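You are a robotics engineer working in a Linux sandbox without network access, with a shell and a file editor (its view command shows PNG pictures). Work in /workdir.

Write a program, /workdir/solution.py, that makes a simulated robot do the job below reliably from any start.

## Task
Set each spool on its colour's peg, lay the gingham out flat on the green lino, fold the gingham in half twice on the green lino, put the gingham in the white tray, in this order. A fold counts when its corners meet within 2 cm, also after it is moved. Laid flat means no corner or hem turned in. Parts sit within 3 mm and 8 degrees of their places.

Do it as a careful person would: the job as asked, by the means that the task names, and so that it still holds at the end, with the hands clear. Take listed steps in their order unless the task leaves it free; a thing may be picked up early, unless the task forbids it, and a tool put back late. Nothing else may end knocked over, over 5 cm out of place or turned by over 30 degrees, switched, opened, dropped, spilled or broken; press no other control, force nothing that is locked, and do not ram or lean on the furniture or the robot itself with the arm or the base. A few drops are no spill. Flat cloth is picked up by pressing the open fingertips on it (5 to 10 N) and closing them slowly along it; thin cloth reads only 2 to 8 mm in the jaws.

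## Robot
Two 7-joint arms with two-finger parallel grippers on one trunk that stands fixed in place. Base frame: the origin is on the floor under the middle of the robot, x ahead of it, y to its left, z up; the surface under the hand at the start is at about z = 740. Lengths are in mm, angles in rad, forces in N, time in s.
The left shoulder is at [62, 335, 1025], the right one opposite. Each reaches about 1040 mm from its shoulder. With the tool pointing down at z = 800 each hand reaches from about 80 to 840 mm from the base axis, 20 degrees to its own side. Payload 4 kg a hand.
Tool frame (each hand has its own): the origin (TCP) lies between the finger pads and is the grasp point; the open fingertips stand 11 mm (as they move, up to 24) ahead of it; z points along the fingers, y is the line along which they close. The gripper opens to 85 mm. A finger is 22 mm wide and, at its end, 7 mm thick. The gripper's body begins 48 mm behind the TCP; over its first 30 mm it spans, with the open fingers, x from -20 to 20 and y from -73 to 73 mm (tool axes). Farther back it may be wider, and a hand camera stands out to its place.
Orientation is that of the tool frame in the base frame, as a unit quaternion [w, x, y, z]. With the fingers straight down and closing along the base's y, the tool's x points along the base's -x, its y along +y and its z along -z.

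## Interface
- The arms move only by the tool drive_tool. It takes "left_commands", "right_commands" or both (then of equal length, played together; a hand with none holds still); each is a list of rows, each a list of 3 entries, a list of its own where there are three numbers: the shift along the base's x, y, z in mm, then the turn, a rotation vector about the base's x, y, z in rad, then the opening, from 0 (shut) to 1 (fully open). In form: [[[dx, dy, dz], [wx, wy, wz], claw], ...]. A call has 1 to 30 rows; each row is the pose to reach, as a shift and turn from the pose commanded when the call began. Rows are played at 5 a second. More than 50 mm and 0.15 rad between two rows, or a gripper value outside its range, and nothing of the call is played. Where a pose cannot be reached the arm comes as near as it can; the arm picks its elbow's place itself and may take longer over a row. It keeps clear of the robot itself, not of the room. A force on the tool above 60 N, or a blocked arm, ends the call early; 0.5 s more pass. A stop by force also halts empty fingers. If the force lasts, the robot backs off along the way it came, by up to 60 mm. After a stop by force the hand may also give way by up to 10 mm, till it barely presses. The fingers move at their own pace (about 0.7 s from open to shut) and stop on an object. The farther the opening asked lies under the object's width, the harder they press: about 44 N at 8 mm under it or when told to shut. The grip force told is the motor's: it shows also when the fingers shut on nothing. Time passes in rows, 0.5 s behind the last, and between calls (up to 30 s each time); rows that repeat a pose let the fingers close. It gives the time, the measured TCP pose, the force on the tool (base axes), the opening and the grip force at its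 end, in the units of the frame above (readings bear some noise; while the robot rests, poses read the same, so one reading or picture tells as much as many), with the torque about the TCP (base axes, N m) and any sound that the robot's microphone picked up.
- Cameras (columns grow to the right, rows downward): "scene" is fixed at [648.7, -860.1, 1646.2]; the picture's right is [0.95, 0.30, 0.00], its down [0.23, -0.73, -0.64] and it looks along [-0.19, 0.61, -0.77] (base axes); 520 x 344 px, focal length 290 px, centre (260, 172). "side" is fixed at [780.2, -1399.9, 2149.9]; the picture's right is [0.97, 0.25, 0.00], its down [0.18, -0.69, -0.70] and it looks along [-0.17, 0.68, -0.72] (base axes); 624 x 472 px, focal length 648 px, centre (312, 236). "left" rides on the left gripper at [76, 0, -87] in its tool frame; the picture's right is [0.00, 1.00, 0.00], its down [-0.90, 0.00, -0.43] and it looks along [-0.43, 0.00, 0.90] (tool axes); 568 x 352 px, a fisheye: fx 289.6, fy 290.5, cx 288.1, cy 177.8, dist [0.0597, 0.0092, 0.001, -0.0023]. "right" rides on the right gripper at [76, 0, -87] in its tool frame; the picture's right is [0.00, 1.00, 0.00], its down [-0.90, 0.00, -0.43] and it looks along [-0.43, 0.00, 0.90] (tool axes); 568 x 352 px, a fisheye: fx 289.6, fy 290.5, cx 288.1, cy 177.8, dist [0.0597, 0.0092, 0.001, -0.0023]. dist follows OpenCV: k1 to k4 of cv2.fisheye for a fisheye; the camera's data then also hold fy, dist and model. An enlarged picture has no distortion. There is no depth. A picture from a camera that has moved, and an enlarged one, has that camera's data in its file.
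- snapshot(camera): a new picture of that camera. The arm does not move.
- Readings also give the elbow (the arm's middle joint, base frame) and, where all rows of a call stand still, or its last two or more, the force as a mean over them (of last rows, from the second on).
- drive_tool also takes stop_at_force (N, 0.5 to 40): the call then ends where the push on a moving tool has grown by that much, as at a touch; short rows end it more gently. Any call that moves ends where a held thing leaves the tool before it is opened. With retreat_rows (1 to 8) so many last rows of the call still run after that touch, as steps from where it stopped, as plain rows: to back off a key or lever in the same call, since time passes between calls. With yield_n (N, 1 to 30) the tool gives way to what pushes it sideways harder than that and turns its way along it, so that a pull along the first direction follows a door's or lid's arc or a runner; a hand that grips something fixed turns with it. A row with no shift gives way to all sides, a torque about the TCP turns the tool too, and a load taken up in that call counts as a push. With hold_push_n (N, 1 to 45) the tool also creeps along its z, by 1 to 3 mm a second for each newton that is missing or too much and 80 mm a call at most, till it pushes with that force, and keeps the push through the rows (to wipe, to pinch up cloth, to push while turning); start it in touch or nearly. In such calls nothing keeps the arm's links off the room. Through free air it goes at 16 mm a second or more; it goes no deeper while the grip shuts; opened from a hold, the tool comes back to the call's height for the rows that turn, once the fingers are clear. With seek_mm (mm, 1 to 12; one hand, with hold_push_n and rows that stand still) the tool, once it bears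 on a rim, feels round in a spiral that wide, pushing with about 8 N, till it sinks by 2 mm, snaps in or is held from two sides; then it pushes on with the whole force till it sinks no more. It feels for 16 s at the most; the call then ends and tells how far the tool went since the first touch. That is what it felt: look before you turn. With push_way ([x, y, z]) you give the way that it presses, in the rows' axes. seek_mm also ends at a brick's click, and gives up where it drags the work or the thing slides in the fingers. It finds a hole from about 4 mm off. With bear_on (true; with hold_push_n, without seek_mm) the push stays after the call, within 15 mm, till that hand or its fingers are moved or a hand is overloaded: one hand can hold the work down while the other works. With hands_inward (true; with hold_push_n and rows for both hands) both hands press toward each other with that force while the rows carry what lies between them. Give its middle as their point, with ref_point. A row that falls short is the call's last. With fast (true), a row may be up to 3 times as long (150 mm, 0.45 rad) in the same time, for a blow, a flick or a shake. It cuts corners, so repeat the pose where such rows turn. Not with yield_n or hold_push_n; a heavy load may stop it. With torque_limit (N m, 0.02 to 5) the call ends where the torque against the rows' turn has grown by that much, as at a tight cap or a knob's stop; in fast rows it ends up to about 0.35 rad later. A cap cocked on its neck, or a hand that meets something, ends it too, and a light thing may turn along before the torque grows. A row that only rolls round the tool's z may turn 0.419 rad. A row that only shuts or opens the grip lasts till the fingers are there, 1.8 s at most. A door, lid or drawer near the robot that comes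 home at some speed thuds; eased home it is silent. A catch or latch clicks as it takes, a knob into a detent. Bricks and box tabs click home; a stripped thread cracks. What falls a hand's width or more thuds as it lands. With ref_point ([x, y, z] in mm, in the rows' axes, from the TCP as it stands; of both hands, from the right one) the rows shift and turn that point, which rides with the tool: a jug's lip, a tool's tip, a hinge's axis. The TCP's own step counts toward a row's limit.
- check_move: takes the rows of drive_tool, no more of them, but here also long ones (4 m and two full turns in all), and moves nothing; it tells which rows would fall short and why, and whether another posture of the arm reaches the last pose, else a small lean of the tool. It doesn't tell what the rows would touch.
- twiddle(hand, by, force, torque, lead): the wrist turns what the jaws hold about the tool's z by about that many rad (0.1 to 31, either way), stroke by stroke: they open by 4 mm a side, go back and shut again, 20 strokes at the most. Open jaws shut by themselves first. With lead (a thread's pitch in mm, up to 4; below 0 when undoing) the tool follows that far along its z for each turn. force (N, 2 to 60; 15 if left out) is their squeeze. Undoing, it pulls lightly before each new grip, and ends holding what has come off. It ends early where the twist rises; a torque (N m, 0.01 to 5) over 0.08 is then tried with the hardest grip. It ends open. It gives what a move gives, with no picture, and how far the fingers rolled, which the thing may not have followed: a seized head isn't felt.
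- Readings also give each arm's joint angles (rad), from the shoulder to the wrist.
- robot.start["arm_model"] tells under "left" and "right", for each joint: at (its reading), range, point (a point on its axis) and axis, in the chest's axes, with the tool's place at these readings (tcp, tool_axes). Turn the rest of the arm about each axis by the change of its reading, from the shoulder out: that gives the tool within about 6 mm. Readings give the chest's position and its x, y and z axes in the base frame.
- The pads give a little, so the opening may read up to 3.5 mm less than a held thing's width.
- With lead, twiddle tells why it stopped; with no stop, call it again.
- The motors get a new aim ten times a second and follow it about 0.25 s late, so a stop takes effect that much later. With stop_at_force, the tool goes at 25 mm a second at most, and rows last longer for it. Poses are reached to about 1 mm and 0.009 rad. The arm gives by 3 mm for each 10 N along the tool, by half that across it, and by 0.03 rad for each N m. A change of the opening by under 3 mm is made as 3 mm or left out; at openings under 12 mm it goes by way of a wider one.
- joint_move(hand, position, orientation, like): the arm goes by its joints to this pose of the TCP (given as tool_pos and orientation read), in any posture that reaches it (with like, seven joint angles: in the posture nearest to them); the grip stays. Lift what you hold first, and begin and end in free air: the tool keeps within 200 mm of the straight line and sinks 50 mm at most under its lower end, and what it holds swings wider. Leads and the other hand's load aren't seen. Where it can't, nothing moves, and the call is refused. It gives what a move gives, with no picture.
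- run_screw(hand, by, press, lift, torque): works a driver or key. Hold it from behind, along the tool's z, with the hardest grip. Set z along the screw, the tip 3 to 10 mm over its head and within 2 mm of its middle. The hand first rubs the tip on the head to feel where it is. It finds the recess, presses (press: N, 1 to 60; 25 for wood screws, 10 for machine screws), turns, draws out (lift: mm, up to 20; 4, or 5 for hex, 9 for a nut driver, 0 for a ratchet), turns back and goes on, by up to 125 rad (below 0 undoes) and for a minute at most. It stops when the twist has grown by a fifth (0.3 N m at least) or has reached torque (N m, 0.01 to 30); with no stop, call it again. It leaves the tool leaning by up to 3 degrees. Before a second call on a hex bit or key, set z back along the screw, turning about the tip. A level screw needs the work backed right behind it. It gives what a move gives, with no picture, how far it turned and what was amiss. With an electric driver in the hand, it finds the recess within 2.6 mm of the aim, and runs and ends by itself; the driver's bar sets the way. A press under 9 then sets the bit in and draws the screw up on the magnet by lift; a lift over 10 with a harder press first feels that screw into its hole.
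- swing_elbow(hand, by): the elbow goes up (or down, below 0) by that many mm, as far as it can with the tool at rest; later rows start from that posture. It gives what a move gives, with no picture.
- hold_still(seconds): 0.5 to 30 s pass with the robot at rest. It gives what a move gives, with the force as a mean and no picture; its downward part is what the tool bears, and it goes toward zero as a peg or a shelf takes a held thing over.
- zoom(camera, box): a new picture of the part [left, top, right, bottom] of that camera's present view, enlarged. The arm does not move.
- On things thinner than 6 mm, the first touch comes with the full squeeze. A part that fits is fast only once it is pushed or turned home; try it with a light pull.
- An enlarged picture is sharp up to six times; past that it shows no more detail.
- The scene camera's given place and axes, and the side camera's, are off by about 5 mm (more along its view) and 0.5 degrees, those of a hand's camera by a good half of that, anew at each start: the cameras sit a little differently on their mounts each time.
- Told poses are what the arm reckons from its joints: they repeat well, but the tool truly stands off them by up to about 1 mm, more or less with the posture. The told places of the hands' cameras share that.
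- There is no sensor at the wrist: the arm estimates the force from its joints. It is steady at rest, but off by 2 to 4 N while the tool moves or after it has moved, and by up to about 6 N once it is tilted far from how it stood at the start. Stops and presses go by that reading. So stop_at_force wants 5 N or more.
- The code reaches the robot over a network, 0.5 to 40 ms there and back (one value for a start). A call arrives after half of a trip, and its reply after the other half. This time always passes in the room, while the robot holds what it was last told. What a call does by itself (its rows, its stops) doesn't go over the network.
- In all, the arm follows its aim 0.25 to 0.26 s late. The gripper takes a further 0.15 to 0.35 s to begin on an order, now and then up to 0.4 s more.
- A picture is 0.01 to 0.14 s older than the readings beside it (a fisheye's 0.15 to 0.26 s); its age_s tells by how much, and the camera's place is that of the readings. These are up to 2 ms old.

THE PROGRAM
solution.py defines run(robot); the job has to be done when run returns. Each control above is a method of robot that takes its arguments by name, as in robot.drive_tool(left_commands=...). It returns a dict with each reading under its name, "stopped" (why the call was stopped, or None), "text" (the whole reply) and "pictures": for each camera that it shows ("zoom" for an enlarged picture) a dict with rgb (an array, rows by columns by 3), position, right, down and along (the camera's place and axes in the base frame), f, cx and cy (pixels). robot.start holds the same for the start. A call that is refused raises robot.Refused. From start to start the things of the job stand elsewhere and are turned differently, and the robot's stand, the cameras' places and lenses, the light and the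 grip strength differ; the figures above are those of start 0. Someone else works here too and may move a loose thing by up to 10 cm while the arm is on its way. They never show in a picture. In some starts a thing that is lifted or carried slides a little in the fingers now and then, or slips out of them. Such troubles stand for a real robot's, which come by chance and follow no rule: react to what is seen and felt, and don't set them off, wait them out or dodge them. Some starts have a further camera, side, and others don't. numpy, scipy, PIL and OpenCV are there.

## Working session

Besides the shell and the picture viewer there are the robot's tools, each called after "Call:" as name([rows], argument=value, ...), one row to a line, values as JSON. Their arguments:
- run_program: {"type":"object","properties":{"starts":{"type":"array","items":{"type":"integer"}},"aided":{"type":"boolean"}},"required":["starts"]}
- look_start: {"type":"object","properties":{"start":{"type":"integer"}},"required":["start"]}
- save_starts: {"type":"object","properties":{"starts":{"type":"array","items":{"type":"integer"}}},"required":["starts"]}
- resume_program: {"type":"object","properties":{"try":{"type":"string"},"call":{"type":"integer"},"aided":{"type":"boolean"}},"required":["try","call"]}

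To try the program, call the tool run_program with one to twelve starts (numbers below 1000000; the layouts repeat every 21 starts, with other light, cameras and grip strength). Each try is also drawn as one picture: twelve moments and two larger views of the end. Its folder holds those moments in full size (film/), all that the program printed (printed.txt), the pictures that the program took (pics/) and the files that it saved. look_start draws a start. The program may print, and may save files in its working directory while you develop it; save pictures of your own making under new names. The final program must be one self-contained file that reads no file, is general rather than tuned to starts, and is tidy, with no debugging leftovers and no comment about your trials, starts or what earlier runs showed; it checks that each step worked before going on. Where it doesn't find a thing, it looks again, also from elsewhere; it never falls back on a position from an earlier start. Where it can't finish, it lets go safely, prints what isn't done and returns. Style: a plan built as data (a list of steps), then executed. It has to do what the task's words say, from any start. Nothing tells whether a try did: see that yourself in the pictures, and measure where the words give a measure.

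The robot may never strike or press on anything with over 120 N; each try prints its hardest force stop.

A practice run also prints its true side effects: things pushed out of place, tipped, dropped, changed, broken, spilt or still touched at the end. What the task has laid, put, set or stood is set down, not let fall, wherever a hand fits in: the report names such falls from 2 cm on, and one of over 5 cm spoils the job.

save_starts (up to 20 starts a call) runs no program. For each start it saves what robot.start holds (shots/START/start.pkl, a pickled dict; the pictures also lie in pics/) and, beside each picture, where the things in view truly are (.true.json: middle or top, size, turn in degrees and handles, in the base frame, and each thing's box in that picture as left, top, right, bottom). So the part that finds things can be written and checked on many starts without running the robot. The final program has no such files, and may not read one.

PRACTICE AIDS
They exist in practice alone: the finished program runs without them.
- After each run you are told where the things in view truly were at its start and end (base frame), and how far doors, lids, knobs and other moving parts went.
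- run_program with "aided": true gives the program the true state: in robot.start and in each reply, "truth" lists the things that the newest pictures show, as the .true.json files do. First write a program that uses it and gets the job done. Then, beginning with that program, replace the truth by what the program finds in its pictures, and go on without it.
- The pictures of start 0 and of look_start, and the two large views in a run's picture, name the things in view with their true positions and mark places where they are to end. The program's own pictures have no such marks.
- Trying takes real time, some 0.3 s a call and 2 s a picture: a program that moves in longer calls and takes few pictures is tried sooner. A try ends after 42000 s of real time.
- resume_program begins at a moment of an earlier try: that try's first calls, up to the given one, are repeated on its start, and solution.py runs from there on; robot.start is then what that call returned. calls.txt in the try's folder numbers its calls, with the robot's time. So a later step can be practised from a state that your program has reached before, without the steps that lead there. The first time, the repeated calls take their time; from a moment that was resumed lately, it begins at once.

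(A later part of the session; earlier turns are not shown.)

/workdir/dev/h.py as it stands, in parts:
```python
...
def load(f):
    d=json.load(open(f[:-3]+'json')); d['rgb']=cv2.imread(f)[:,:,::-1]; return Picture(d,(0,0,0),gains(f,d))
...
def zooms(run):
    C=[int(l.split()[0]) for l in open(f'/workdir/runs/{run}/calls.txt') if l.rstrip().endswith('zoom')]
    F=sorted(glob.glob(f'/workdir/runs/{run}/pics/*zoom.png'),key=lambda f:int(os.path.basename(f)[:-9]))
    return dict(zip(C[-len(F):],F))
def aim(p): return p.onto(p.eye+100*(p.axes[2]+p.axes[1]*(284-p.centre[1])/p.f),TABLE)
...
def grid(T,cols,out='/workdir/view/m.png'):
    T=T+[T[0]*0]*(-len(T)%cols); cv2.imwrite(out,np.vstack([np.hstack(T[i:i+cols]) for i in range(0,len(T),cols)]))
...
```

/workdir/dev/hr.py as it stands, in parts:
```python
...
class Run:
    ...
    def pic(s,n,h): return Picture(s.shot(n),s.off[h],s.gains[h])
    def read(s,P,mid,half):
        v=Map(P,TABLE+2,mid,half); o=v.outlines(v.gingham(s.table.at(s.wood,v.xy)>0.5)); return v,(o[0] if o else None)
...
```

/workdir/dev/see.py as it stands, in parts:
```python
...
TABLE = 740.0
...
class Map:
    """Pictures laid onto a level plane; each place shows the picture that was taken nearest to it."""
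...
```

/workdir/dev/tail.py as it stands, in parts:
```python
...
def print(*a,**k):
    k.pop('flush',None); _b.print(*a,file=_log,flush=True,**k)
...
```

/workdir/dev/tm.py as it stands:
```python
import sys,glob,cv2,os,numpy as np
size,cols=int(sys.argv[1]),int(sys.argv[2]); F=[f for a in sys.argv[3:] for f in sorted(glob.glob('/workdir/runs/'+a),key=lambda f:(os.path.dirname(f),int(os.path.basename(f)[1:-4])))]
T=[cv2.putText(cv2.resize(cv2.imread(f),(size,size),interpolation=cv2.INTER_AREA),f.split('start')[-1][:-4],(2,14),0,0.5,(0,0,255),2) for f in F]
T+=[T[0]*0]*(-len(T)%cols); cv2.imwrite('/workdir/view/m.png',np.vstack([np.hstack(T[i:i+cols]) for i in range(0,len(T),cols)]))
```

View /workdir/view/m.png

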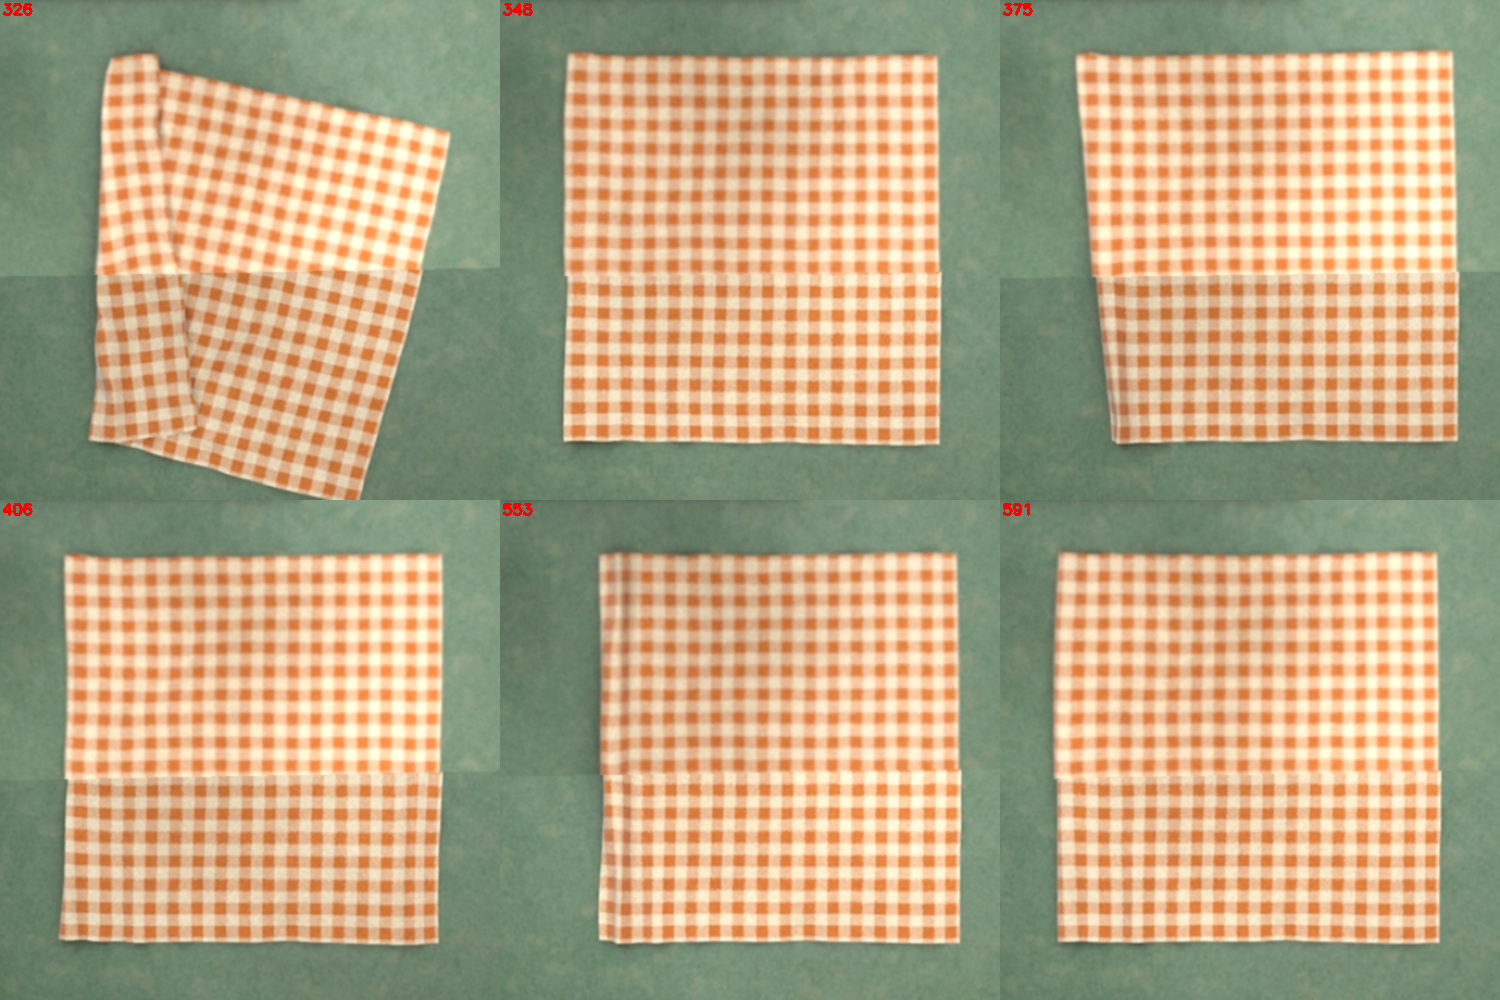

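```bash
cd /workdir && cat dev/tray.py && cat > dev/t21.py <<'E'
exec(open('/workdir/dev/hr.py').read())
T=[]; size=int(sys.argv[1]); cols=int(sys.argv[2])
for a in sys.argv[3:]:
  for r in sorted(glob.glob('/workdir/runs/'+a)):
    run=os.path.basename(r); Z=zooms(run)
    for n,f in Z.items():
        J=json.load(open(f[:-3]+'json'))
        if n>200 and abs(J['position'][2]-1140)<6 and J['f']>400 and J['position'][1]<200:
            p=load(f); T.append(pic(Map([p],TABLE+8,aim(p),140,0.5),size,f'{run[9:]}:{n}'))
grid(T,cols); print(len(T))
E
python3 dev/t21.py 265 6 '245_*'
```

```text
# ---------------------------------------------------------------- the tray

TRAY_HALF, TRAY_INSIDE, TRAY_RIM, TRAY_PLAY = 130.0, 126.0, TABLE + 30, 42.0


def whiteness(view):
    return view.seen & (view.saturation < 0.25) & (view.rgb[..., 2] > 1.15 * view.ground[..., 2])


def fit_tray(view, near):
    """The middle of the white square that lies about there and the way its sides run, most nearly along -y; or None."""
    white, side = blur(whiteness(view), 1.5), np.linspace(-100, 100, 9)
    best = np.array([near[0], near[1], -np.pi / 2])
    for span, swing, gap in ((104, np.pi / 4, 11), (10, 0.1, 3), (2, 0.02, 1.5)):
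        trials = best + lattice(*[np.linspace(-limit, limit, 27) for limit in (span, span, swing)])
        cos, sin = np.cos(trials[:, 2:]), np.sin(trials[:, 2:])

        def share(half):
            u, v = np.vstack([lattice(side, [-half, half]), lattice([-half, half], side)]).T
            return view.at(white, trials[:, None, :2] + np.stack([cos * u - sin * v, sin * u + cos * v], -1)).mean(1)

        contrast = share(TRAY_HALF - gap) - share(TRAY_HALF + gap)
        if gap > 10 and contrast.max() < 0.45:
            return None
        best = trials[contrast.argmax()]
    return best[:2], toward(wrap(best[2] + np.pi / 2, np.pi / 2) - np.pi / 2)


class Tray:
    """Finds the white tray, and slides it a little if it is in the way."""

    def __init__(self, bench):
        self.bench, self.arms = bench, bench.arms
        self.middle, self.way, self.picture, self.slid = None, None, None, False

    def find(self):
        """Looks at the tray from straight above."""
        bench = self.bench
        table = bench.table
        depth = table.distance(~whiteness(table)) * bench.lino
        brightest = table.xy[np.unravel_index(depth.argmax(), depth.shape)]
        bench.park("left")
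        for place in [self.middle] * (self.middle is not None) + [brightest] + list(lattice((420, 620), (-450, -250, -50))):
            for _ in range(3):
                self.picture = bench.look("right", place, 430, box=WIDE)
                found = fit_tray(Map([self.picture], TRAY_RIM, place, 290), place)
                if not found:
                    break
                if norm(found[0] - place) < 45:
                    self.middle, self.way = found
                    return
                place = found[0]
        raise Trouble("the tray is not in sight")

    def slide(self, by):
        """Pushes the tray that far along its sides, with both open fingers on its wall."""
        hand, wall = "right", self.middle - (TRAY_HALF + 11) * self.way
        pose = Pose(at(wall, TABLE + 12 + tip_ahead(FULL_OPENING)), easy_yaw(hand, wall, heading(self.way)))
        self.bench.travel(hand, pose.shifted(at(-16 * self.way, 0)))
        self.slid = True
        self.arms.go(hand, pose.shifted(at(by * self.way, 0)), stop_at_force=20)
        self.bench.go(hand, *[self.arms.pose(hand).shifted(at(-10 * self.way, rise)) for rise in (0, 60)])

    def beyond(self, places):
        """How far each of these places lies beyond the inside of the tray."""
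        return abs((places - self.middle) @ np.array([self.way, across(self.way)]).T).max(1) - TRAY_INSIDE

    def holds(self, places):
        return self.beyond(places).max() < 6Traceback (most recent call last):
  File "/workdir/dev/t21.py", line 10, in <module>
    grid(T,cols); print(len(T))
    ~~~~^^^^^^^^
  File "<string>", line 20, in grid
IndexError: list index out of range
```

View /workdir/view/m.png

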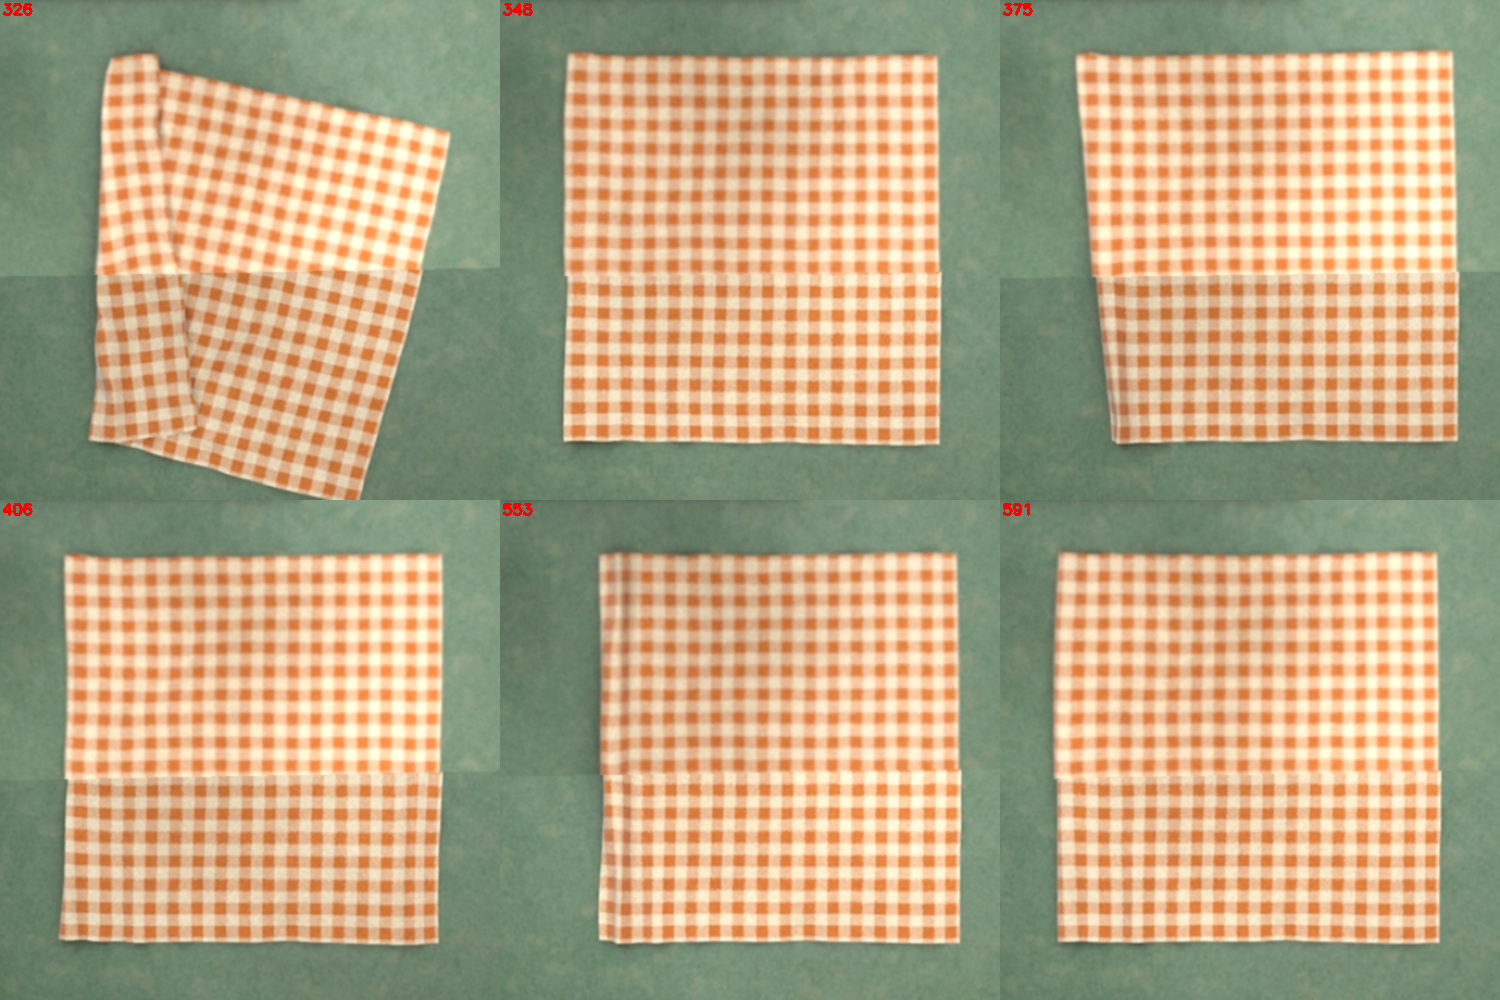

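```bash
cd /workdir && sed -i "s/ and J\['f'\]>400//" dev/t21.py && python3 dev/t21.py 265 6 '245_*'
```

```text
27
```

View /workdir/view/m.png

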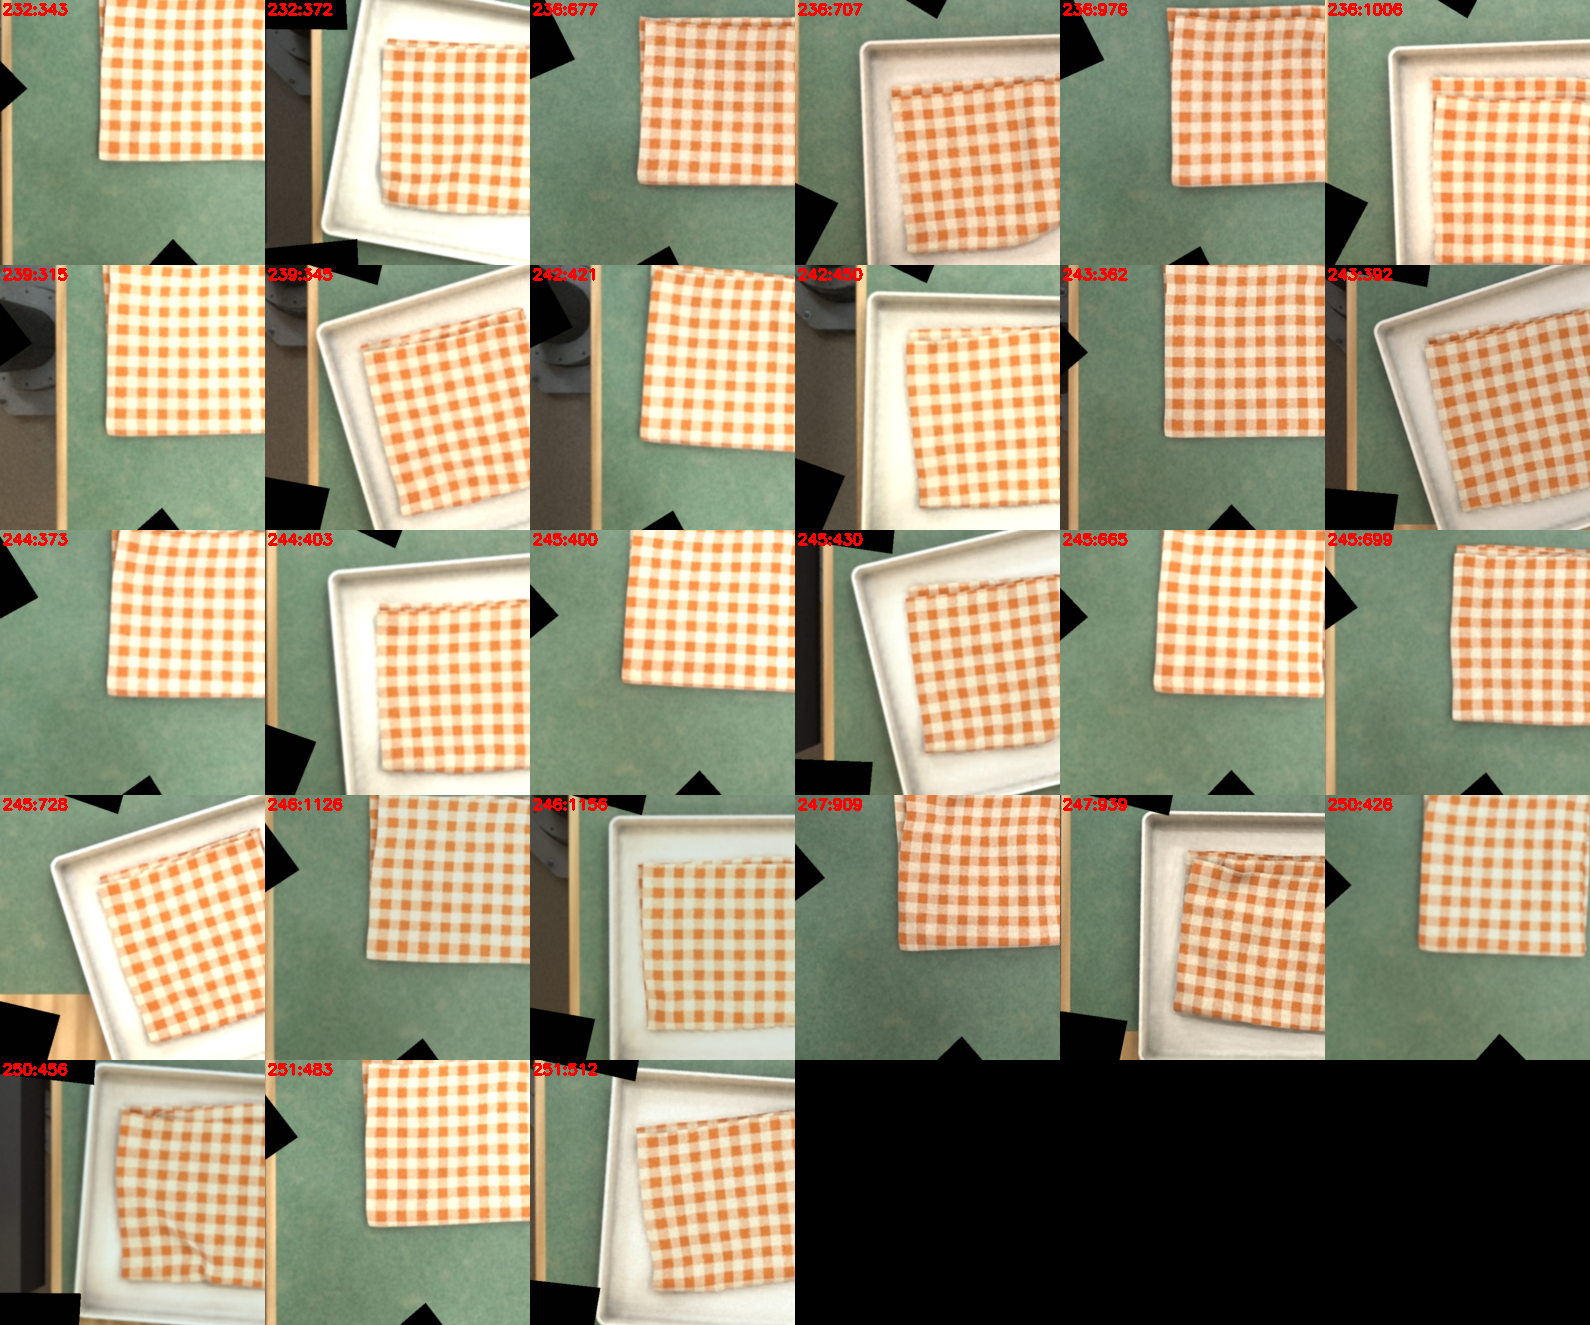

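```bash
cd /workdir && sed -i "s/TABLE+8,aim(p),140/TABLE+8,p.eye[:2],135/" dev/t21.py && python3 dev/t21.py 390 4 '245_*236' '245_*247' '245_*250' '245_*245'
```

```text
13
```

View /workdir/view/m.png

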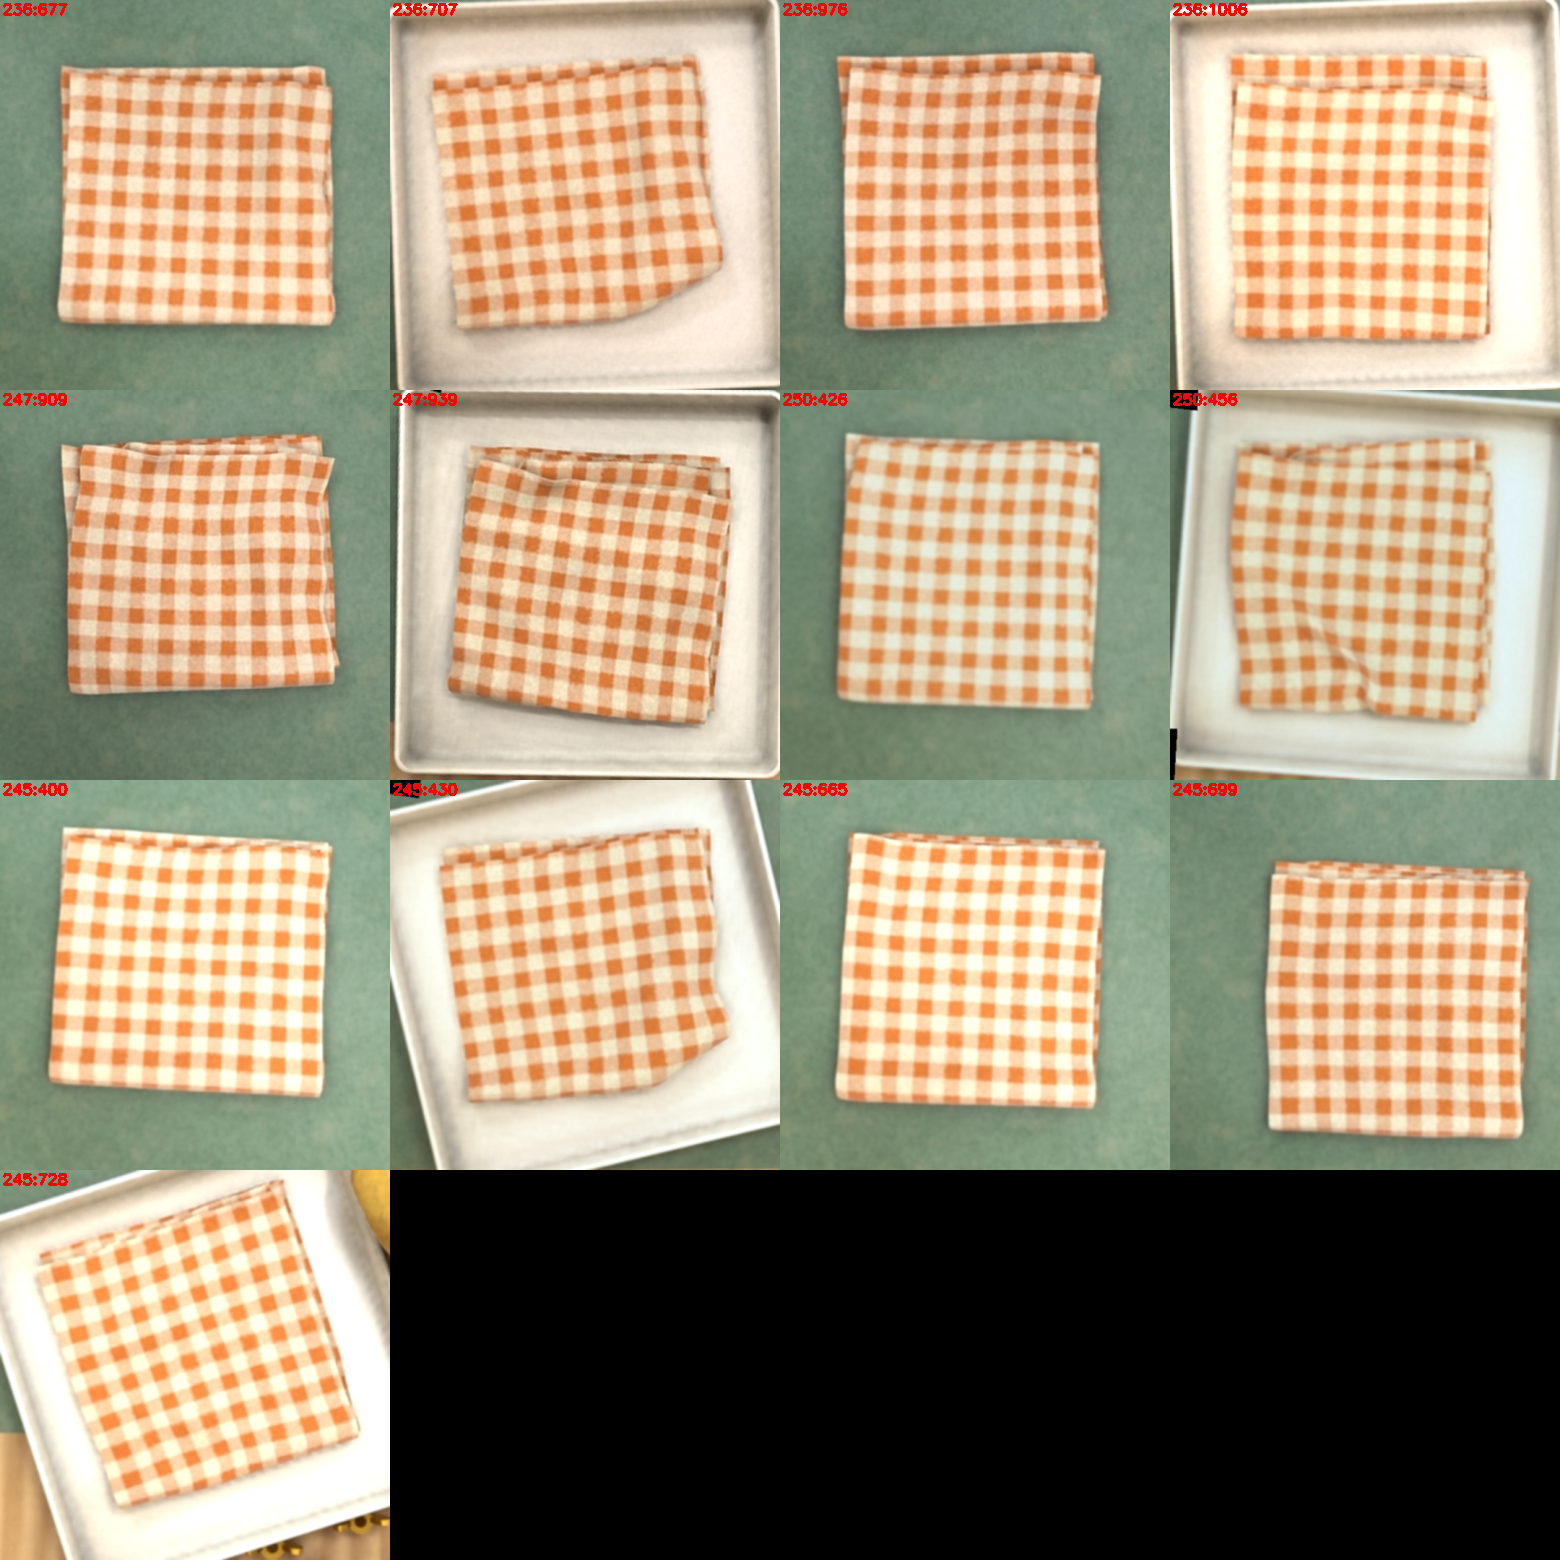

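```bash
cd /workdir && cat dev/sq.py | head -30; python3 dev/sq.py runs/244_* runs/237_* | cut -c1-200; python3 dev/t21.py 390 4 '244_*218' '244_*222'
```

```text
import sys,glob,re,cv2,numpy as np,os
def turn(f):
    im=cv2.imread(f).astype(int); m=(im[...,0]-np.maximum(im[...,1],im[...,2]))>35
    ys,xs=np.nonzero(m); P=np.c_[xs,im.shape[0]-ys].astype(np.float32)
    a=cv2.minAreaRect(P)[2]; return (a+45)%90-45
for d in sys.argv[1:]:
    L=open(d+'/log.txt').read().split('\n'); order=None; print('==',d)
    for l in L:
        m=re.match(r'\[(\d+) t\d+\] (FOLD|laid \[|fold taken 20|pinched K|K seen|hem level|K\+ seen).*(\[\[\d.*\]\])',l)
        if not m: continue
        T=np.array(eval(m[3]),float)
        small=np.ptp(T[:,1])<100
        if m[2]=='FOLD' and not small: continue
        if m[2]!='FOLD' and m[2]!='laid [' and small: continue
        if m[2] in('K seen','hem level','K+ seen'): continue
        if m[2]=='fold taken 20':
            o=np.argsort(T[:,1]); lo=sorted(o[:2],key=lambda i:T[i,2]); hi=sorted(o[2:],key=lambda i:T[i,2])
            bp,tp=hi; bm=[i for i in lo if (i-bp)%2==1][0]; tm=[i for i in lo if i!=bm][0]; order=[bp,tp,tm,bm]
            print(' strip T+-B+',(T[tp]-T[bp]).astype(int),' T- -B-',(T[tm]-T[bm]).astype(int)); continue
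        if order is None: continue
        if m[2]!='FOLD': print('  ',m[2],'T- -B-',(T[order[2]]-T[order[3]]).astype(int)); continue
        f=f'{d}/t{int(m[1]):03d}.jpg'
        if not os.path.exists(f): continue
        a=np.radians(turn(f)); R=np.array([[np.cos(a),np.sin(a)],[-np.sin(a),np.cos(a)]])
        D=(T[order][:,:2]-T[order[0],:2])@R.T
        print('  ',m[1],'turn %3d'%np.degrees(a),*[f'{n}({int(round(u))},{int(round(v))},z{int(z)-740})' for n,(u,v),z in list(zip(('B+','T+','T-','B-'),D,T[order][:,2]))[1:]])
== runs/244_start210
 strip T+-B+ [16  8  5]  T- -B- [2 2 3]
   pinched K T- -B- [3 5 5]
   laid [ T- -B- [-6 -1 -7]
   417 turn   0 T+(15,5,z13) T-(15,-1,z15) B-(22,-4,z15)
   452 turn  22 T+(15,7,z21) T-(10,6,z24) B-(17,-1,z24)
== runs/244_start211
== runs/244_start212
 strip T+-B+ [-5  3  0]  T- -B- [-3  2 -2]
   pinched K T- -B- [ 0  2 -2]
   laid [ T- -B- [ 3 -1  0]
   441 turn  -2 T+(-6,0,z1) T-(-6,-12,z6) B-(-12,-8,z8)
   476 turn  12 T+(-5,-2,z5) T-(-6,-6,z10) B-(-9,-3,z10)
== runs/244_start213
 strip T+-B+ [2 2 4]  T- -B- [3 4 1]
   pinched K T- -B- [4 4 2]
   laid [ T- -B- [-6  3 -5]
   322 turn   0 T+(2,2,z5) T-(-2,-9,z5) B-(2,-9,z8)
   357 turn  -1 T+(1,2,z9) T-(-4,-6,z10) B-(-2,-5,z12)
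== runs/244_start214
 strip T+-B+ [ 5 -1  3]  T- -B- [5 5 2]
   pinched K T- -B- [0 7 2]
   laid [ T- -B- [-9  2 -7]
   449 turn   2 T+(5,1,z4) T-(2,-15,z4) B-(10,-12,z5)
   484 turn  -2 T+(4,-1,z7) T-(1,-8,z9) B-(4,-8,z10)
== runs/244_start216
 strip T+-B+ [ 3 -3  1]  T- -B- [1 3 4]
   pinched K T- -B- [2 4 4]
   laid [ T- -B- [-8  5 -4]
   349 turn   0 T+(2,-3,z2) T-(-3,-14,z5) B-(3,-15,z11)
   384 turn  12 T+(1,0,z6) T-(-3,-9,z9) B-(1,-14,z12)
== runs/244_start217
 strip T+-B+ [ 1 -3  3]  T- -B- [4 2 3]
   pinched K T- -B- [ 1 -1  1]
   laid [ T- -B- [-4  2 -1]
   325 turn  -4 T+(2,-2,z2) T-(5,-3,z7) B-(10,-6,z5)
   359 turn  -2 T+(2,-1,z7) T-(1,0,z11) B-(4,-4,z10)
== runs/244_start218
 strip T+-B+ [5 2 2]  T- -B- [2 4 0]
   pinched K T- -B- [2 6 1]
   laid [ T- -B- [-5  0 -9]
   481 turn  -2 T+(4,1,z3) T-(3,-1,z8) B-(8,-3,z8)
   516 turn  26 T+(30,1,z5) T-(30,1,z10) B-(34,-2,z10)
== runs/244_start219
 strip T+-B+ [-3 -7  9]  T- -B- [6 5 7]
   pinched K T- -B- [2 3 2]
   laid [ T- -B- [-2 -1 -8]
   390 turn  -4 T+(-2,-4,z9) T-(-5,-12,z13) B-(0,-12,z14)
   425 turn  15 T+(0,-1,z12) T-(-7,-4,z14) B-(-5,-3,z16)
== runs/244_start220
 strip T+-B+ [3 3 2]  T- -B- [2 7 1]
   pinched K T- -B- [2 7 1]
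   laid [ T- -B- [-4  0 -7]
   344 turn   1 T+(2,3,z5) T-(-2,-3,z8) B-(5,-4,z9)
   379 turn -12 T+(2,1,z9) T-(-2,-1,z12) B-(2,-4,z12)
== runs/244_start222
 strip T+-B+ [1 3 1]  T- -B- [-2  3  3]
   pinched K T- -B- [8 6 3]
   laid [ T- -B- [-10   3  -5]
   437 turn   4 T+(0,3,z3) T-(-1,-3,z4) B-(7,-4,z4)
   472 turn  27 T+(30,0,z5) T-(25,-1,z8) B-(30,-5,z8)
== runs/244_start228
 strip T+-B+ [ 2 -6  2]  T- -B- [ 5 -1  1]
   pinched K T- -B- [ 3 -1  4]
   laid [ T- -B- [-14  30   1]
   333 turn   1 T+(2,-5,z2) T-(-2,1,z3) B-(13,-10,z7)
   367 turn  -6 T+(1,-2,z6) T-(4,6,z6) B-(11,-6,z10)
== runs/237_start160
 strip T+-B+ [-1 -1  9]  T- -B- [-2 14 17]
   pinched K T- -B- [-10  22  15]
   laid [ T- -B- [-30  -8 -13]
   336 turn   0 T+(-1,-1,z10) T-(-40,-19,z11) B-(-8,-9,z7)
   371 turn   9 T+(-1,-2,z16) T-(-40,-11,z9) B-(-17,-4,z15)
== runs/237_start161
== runs/237_start162
 strip T+-B+ [3 4 1]  T- -B- [2 3 0]
   pinched K T- -B- [1 4 4]
   laid [ T- -B- [-7 -3  1]
   469 turn   1 T+(3,3,z3) T-(-7,-6,z5) B-(0,-7,z8)
   503 turn   7 T+(4,1,z8) T-(-8,-1,z9) B-(-2,-6,z11)
== runs/237_start163
 strip T+-B+ [5 2 1]  T- -B- [0 6 3]
   pinched K T- -B- [1 6 3]
   laid [ T- -B- [-8  2 -5]
   414 turn  -3 T+(5,2,z2) T-(-4,-2,z5) B-(0,-1,z9)
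   449 turn   2 T+(5,1,z6) T-(-2,2,z9) B-(-2,3,z12)
 strip T+-B+ [2 1 1]  T- -B- [0 5 4]
   pinched K T- -B- [1 6 2]
== runs/237_start164
== runs/237_start165
== runs/237_start166
 strip T+-B+ [ 1 -1  8]  T- -B- [5 4 3]
   pinched K T- -B- [2 1 3]
   laid [ T- -B- [-7  4 -2]
   291 turn   3 T+(1,-1,z2) T-(-4,10,z1) B-(-3,7,z2)
   326 turn   5 T+(2,0,z6) T-(0,19,z5) B-(1,17,z7)
== runs/237_start167
 strip T+-B+ [-2  8  0]  T- -B- [-4  0 -1]
   pinched K T- -B- [-3  1 -5]
   laid [ T- -B- [ 6 -7  1]
   432 turn   0 T+(-2,8,z1) T-(-7,-2,z9) B-(-13,1,z7)
   467 turn   3 T+(-2,4,z5) T-(-10,3,z13) B-(-12,4,z12)
== runs/237_start168
== runs/237_start173
 strip T+-B+ [5 1 0]  T- -B- [3 7 0]
   pinched K T- -B- [1 7 0]
   laid [ T- -B- [-8  3 -9]
   310 turn   1 T+(4,1,z2) T-(-3,-4,z7) B-(1,-3,z8)
   345 turn  10 T+(4,-1,z6) T-(-6,0,z11) B-(-2,-2,z12)
 strip T+-B+ [-5  5  1]  T- -B- [-3 -2  0]
   pinched K T- -B- [-3 -4 -4]
   laid [ T- -B- [ 8 -1  4]
   510 turn   0 T+(-4,4,z2) T-(-8,1,z10) B-(-13,-1,z9)
   545 turn  10 T+(-3,2,z5) T-(-11,0,z16) B-(-18,4,z15)
== runs/237_start178
== runs/237_start179
 strip T+-B+ [2 1 3]  T- -B- [7 1 1]
   pinched K T- -B- [2 2 1]
   laid [ T- -B- [-4  1 -3]
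   440 turn   2 T+(2,1,z4) T-(-6,-1,z6) B-(-1,-3,z5)
   474 turn   2 T+(2,0,z8) T-(-8,0,z10) B-(-5,-5,z10)
4
```

View /workdir/view/m.png

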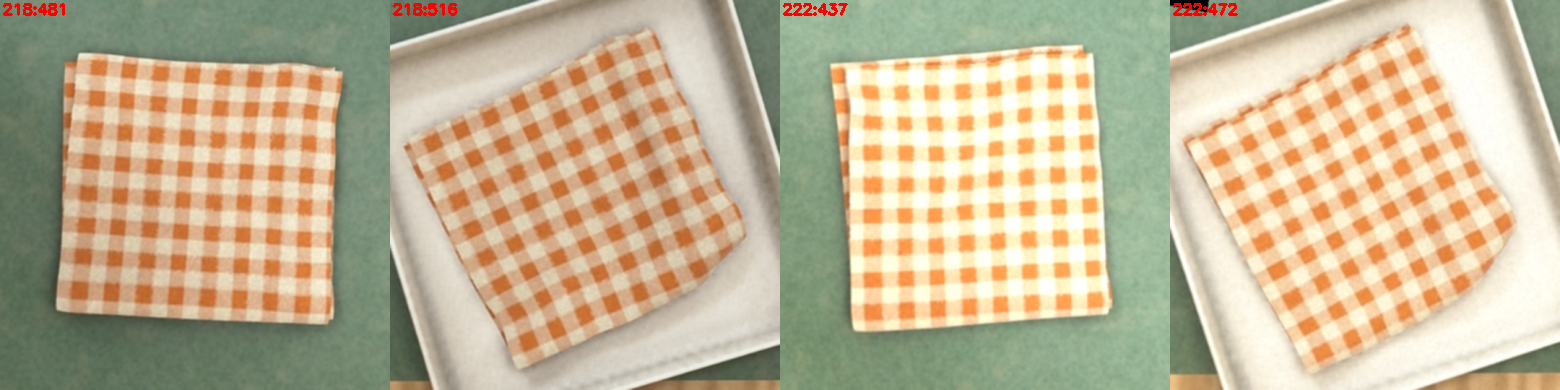

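```bash
cd /workdir && sed -n '/def tow(self)/,/def put_away/p' runs/244_start210/solution.py; grep -n -A14 "FOLD u \[8.  7.6" runs/244_start218/log.txt | cut -c1-170; ls runs/244_start218/*.jpg | xargs -n1 basename | grep -E "^[a-z](49|50)" | tr '\n' ' '; for r in 231 232 233; do ls -la --time-style=full-iso runs/${r}_*/{solution.py,printed.txt} | awk '{print $7,$9}'; done; cat dev/prep.py; sed -n '/def restore/,/^def /p' dev/*.py | head -20
```

```text
    def tow(self):
        """Draws the held cloth over the rim into the tray."""
        hand, arms, tray = "right", self.arms, self.tray
        held, lead = arms.pose(hand), self.half[1] / 2 - EDGE_DEPTH - 3
        path = tow_path(fingertips(held)[:2], heading(-held.lean), tray.middle + lead * tray.way, tray.way)
        arms.go(hand, *[by_fingertips(at(p, TABLE + min(np.interp(left, (0, 25, 70), (14, 34, 58)), 42 + 5 * i)), facing + 1.5 * np.pi,
                                      -np.interp(left, (0, 70, 250), (0.3, 1, TOW_LEAN)) * toward(facing))
                        for i, (p, facing, left) in enumerate(path)])
        state(f"hem landed {miss()}")  # dev
        self.facing = -unit(arms.pose(hand).lean)
        self.near = fingertips(arms.pose(hand))[:2] - lead * self.facing
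        if norm(self.near - tray.middle) > 25:
            raise Trouble("the gingham stayed behind")
        self.cloth.brush_down([hand], self.facing)

    def put_away(self):
153:[481 t807] FOLD u [8.  7.6] v [4.9 3.9] flaw 7.0 miss [5, 5, 5, 8, 8, 11] l[400, 480, 1070] w23.6 [[553, 47, 748], [545, 50, 741], [549, 51, 743], [548, 49, 748]] 0.2
154-[484 t811] CLOSE l[400, 480, 1070] w23.6 [[553, 47, 748], [545, 50, 741], [549, 51, 743], [548, 49, 748]] 0.26
155-[484 t811] == put the gingham in the tray
156-[491 t828] fold taken 20 [4, 5, 7, 7, 9, 11] l[367, -99, 783] w5.3 [[551, 45, 749], [544, 48, 741], [549, 49, 743], [547, 47, 749]] 0.24
157-[492 t830] K seen [5, 6, 7, 8, 9, 11] l[388, -94, 827] w5.3 [[541, 45, 749], [533, 47, 741], [538, 49, 743], [536, 47, 749]] 0.23
158-  joints [-0.935, 0.846, -0.583, 1.88, -0.696, 1.166, 0.866]
159-[498 t840] pinched K l[388, -95, 826] w5.3 r[452, -118, 789] w4.1 [[541, 45, 749], [534, 47, 741], [538, 49, 743], [536, 47, 748]] 0.23
160-[502 t845] hem held [4, 5, 5, 7, 8, 11] l[345, -91, 896] w24.5 r[452, -119, 788] w4.1 [[541, 46, 749], [534, 47, 741], [538, 49, 743], [537, 47, 748]] 0.23
161-[505 t859] hem landed [5, 5, 6, 30, 30, 34] r[496, -493, 779] w4.1 [[524, -315, 749], [493, -328, 745], [519, -314, 745], [519, -314, 750]] 0.23
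162-[510 t868] == make sure that it lies folded in the tray
163-[516 t873] FOLD u [-0.7  7.2] v [ 4.1 -2.3] flaw 13.6 miss [5, 5, 7, 30, 30, 34] [[524, -315, 750], [493, -328, 745], [519, -314, 745], [519, -314, 750]] 0.25
164-[519 t876] CLOSE [[524, -315, 750], [493, -328, 745], [519, -314, 745], [519, -314, 750]] 0.25
165-[519 t876] == make sure that the spools are still on their pegs
166-[529 t890] == take the hands clear
167-[531 t895] == again
p496.jpg p499.jpg 15:07:07.809658205 runs/231_start8/printed.txt
15:07:07.542594004 runs/231_start8/solution.py
15:15:34.210896581 runs/232_start8/printed.txt
15:15:33.936822595 runs/232_start8/solution.py
15:23:46.887047350 runs/233_start8/printed.txt
15:23:46.608331521 runs/233_start8/solution.py
exec(open('/workdir/dev/h.py').read()); import pickle
run=sys.argv[1]; F=list(zooms(run).values())[:6]; S=[]
for f in F:
    d=json.load(open(f[:-3]+'json')); d['rgb']=cv2.imread(f)[:,:,::-1].copy(); S.append(d)
L=open(f'/workdir/runs/{run}/log.txt').read().replace('np.float64','')
num=lambda s:[float(v) for v in re.findall(r'-?\d+\.?\d*',s)]
pl=num(re.findall(r'\] place (.*)',L)[0]); tr=num(re.findall(r'\] tray (.*?)[{N]',L)[0])
pickle.dump((S,pl,tr),open(f'/workdir/dev/st{run.split("start")[1]}.pkl','wb')); print(pl,tr)
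def restore(robot):
    S,pl,tr=pickle.load(open('/workdir/dev/st%s.pkl'%os.getcwd().split('start')[-1],'rb')); B=begin(robot,5000); B.arms.rest()
    B.gains={h:white_balance(s['rgb']) for h,s in zip(HANDS,S)}
    B.offsets={h:camera_offset(Picture(s,(0,0,0),B.gains[h])) for h,s in zip(HANDS,S[4:])}
    B.map_table([Picture(s,B.offsets[h],B.gains[h]) for h,s in zip(HANDS*2,S)])
    T=Tray(B); C=Cloth(B,None,T); F=Folder(C,T); v=B.table
    C.place,C.strip,C.near_end,C.far_end=np.array(pl[:2]),pl[2:4],pl[4],pl[5]; T.middle,T.way=np.array(tr[:2]),toward(np.radians(tr[2]))
    C.wood=~v.grown(B.lino,-4)|(v.xy[...,1]>pl[3])|v.box(T.middle,T.way,134,134); C.levels={}; C.choose_place=lambda:None
    return B,C,F,B.arms
def note_ear(e,ways,p):
```

```bash
cd /workdir && python3 dev/tm.py 390 4 '244_start218/p49*.jpg' '244_start222/p45*.jpg' '244_start213/p3[34]*.jpg' '244_start220/p3[56]*.jpg'; for s in 210 212 213 214 216 217 218 219 220 222 228; do grep -E "fold taken|pinched K" runs/244_start$s/log.txt | tail -2 | grep -oE "[lr]\[[-0-9, ]+\] w[0-9.]+" | tr '\n' ' '; echo $s; done; grep -n "VAR\|height" runs/23[123]_start8/solution.py | tail -0; for r in 231 232 233; do tail -12 runs/${r}_start8/solution.py | head -0; grep -h "np.interp(left" runs/${r}_start8/solution.py | cut -c1-220; done
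```

```text
l[370, -101, 784] w5.6 l[391, -95, 826] w5.6 r[455, -117, 788] w4.1 210
l[359, -57, 782] w3.2 l[379, -50, 827] w3.2 r[439, -74, 788] w6.8 212
l[360, -159, 782] w6.4 l[379, -156, 827] w3.2 r[438, -176, 787] w5.3 213
l[356, -112, 782] w6.5 l[378, -108, 827] w2.7 r[443, -127, 787] w3.5 214
l[361, -96, 783] w5.6 l[382, -92, 827] w5.3 r[441, -114, 787] w3.2 216
l[357, -136, 783] w3.6 l[378, -133, 827] w3.1 r[434, -157, 788] w5.3 217
l[367, -99, 783] w5.3 l[388, -95, 826] w5.3 r[452, -118, 789] w4.1 218
l[357, -100, 784] w5.7 l[380, -94, 826] w3.0 r[436, -121, 788] w6.5 219
l[366, -36, 784] w1.9 l[387, -30, 827] w1.9 r[446, -50, 787] w4.0 220
l[370, -65, 783] w6.4 l[390, -59, 827] w6.0 r[451, -76, 788] w3.6 222
l[375, -142, 783] w3.6 l[395, -137, 826] w3.6 r[461, -156, 788] w4.4 228
        poses = [by_fingertips(at(p, TABLE + min(np.interp(left, [0, 25, 70], [14, 34, 58]), 38 + 5 * i)), f + 1.5 * np.pi,
                               -np.interp(left, [0, 70], [0.3, EDGE_LEAN]) * toward(f)) for i, (p, f, left) in enumerate(path)]
        poses = [by_fingertips(at(p, TABLE + min(np.interp(left, *TOW_HEIGHTS), 38 + 5 * i)), f + 1.5 * np.pi,
                               -np.interp(left, [0, 70], [0.3, EDGE_LEAN]) * toward(f)) for i, (p, f, left) in enumerate(path)]
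        poses = [by_fingertips(at(p, TABLE + min(np.interp(left, *TOW_HEIGHTS), 38 + 5 * i)), f + 1.5 * np.pi,
                               -np.interp(left, [0, 70], [0.3, EDGE_LEAN]) * toward(f)) for i, (p, f, left) in enumerate(path)]
```

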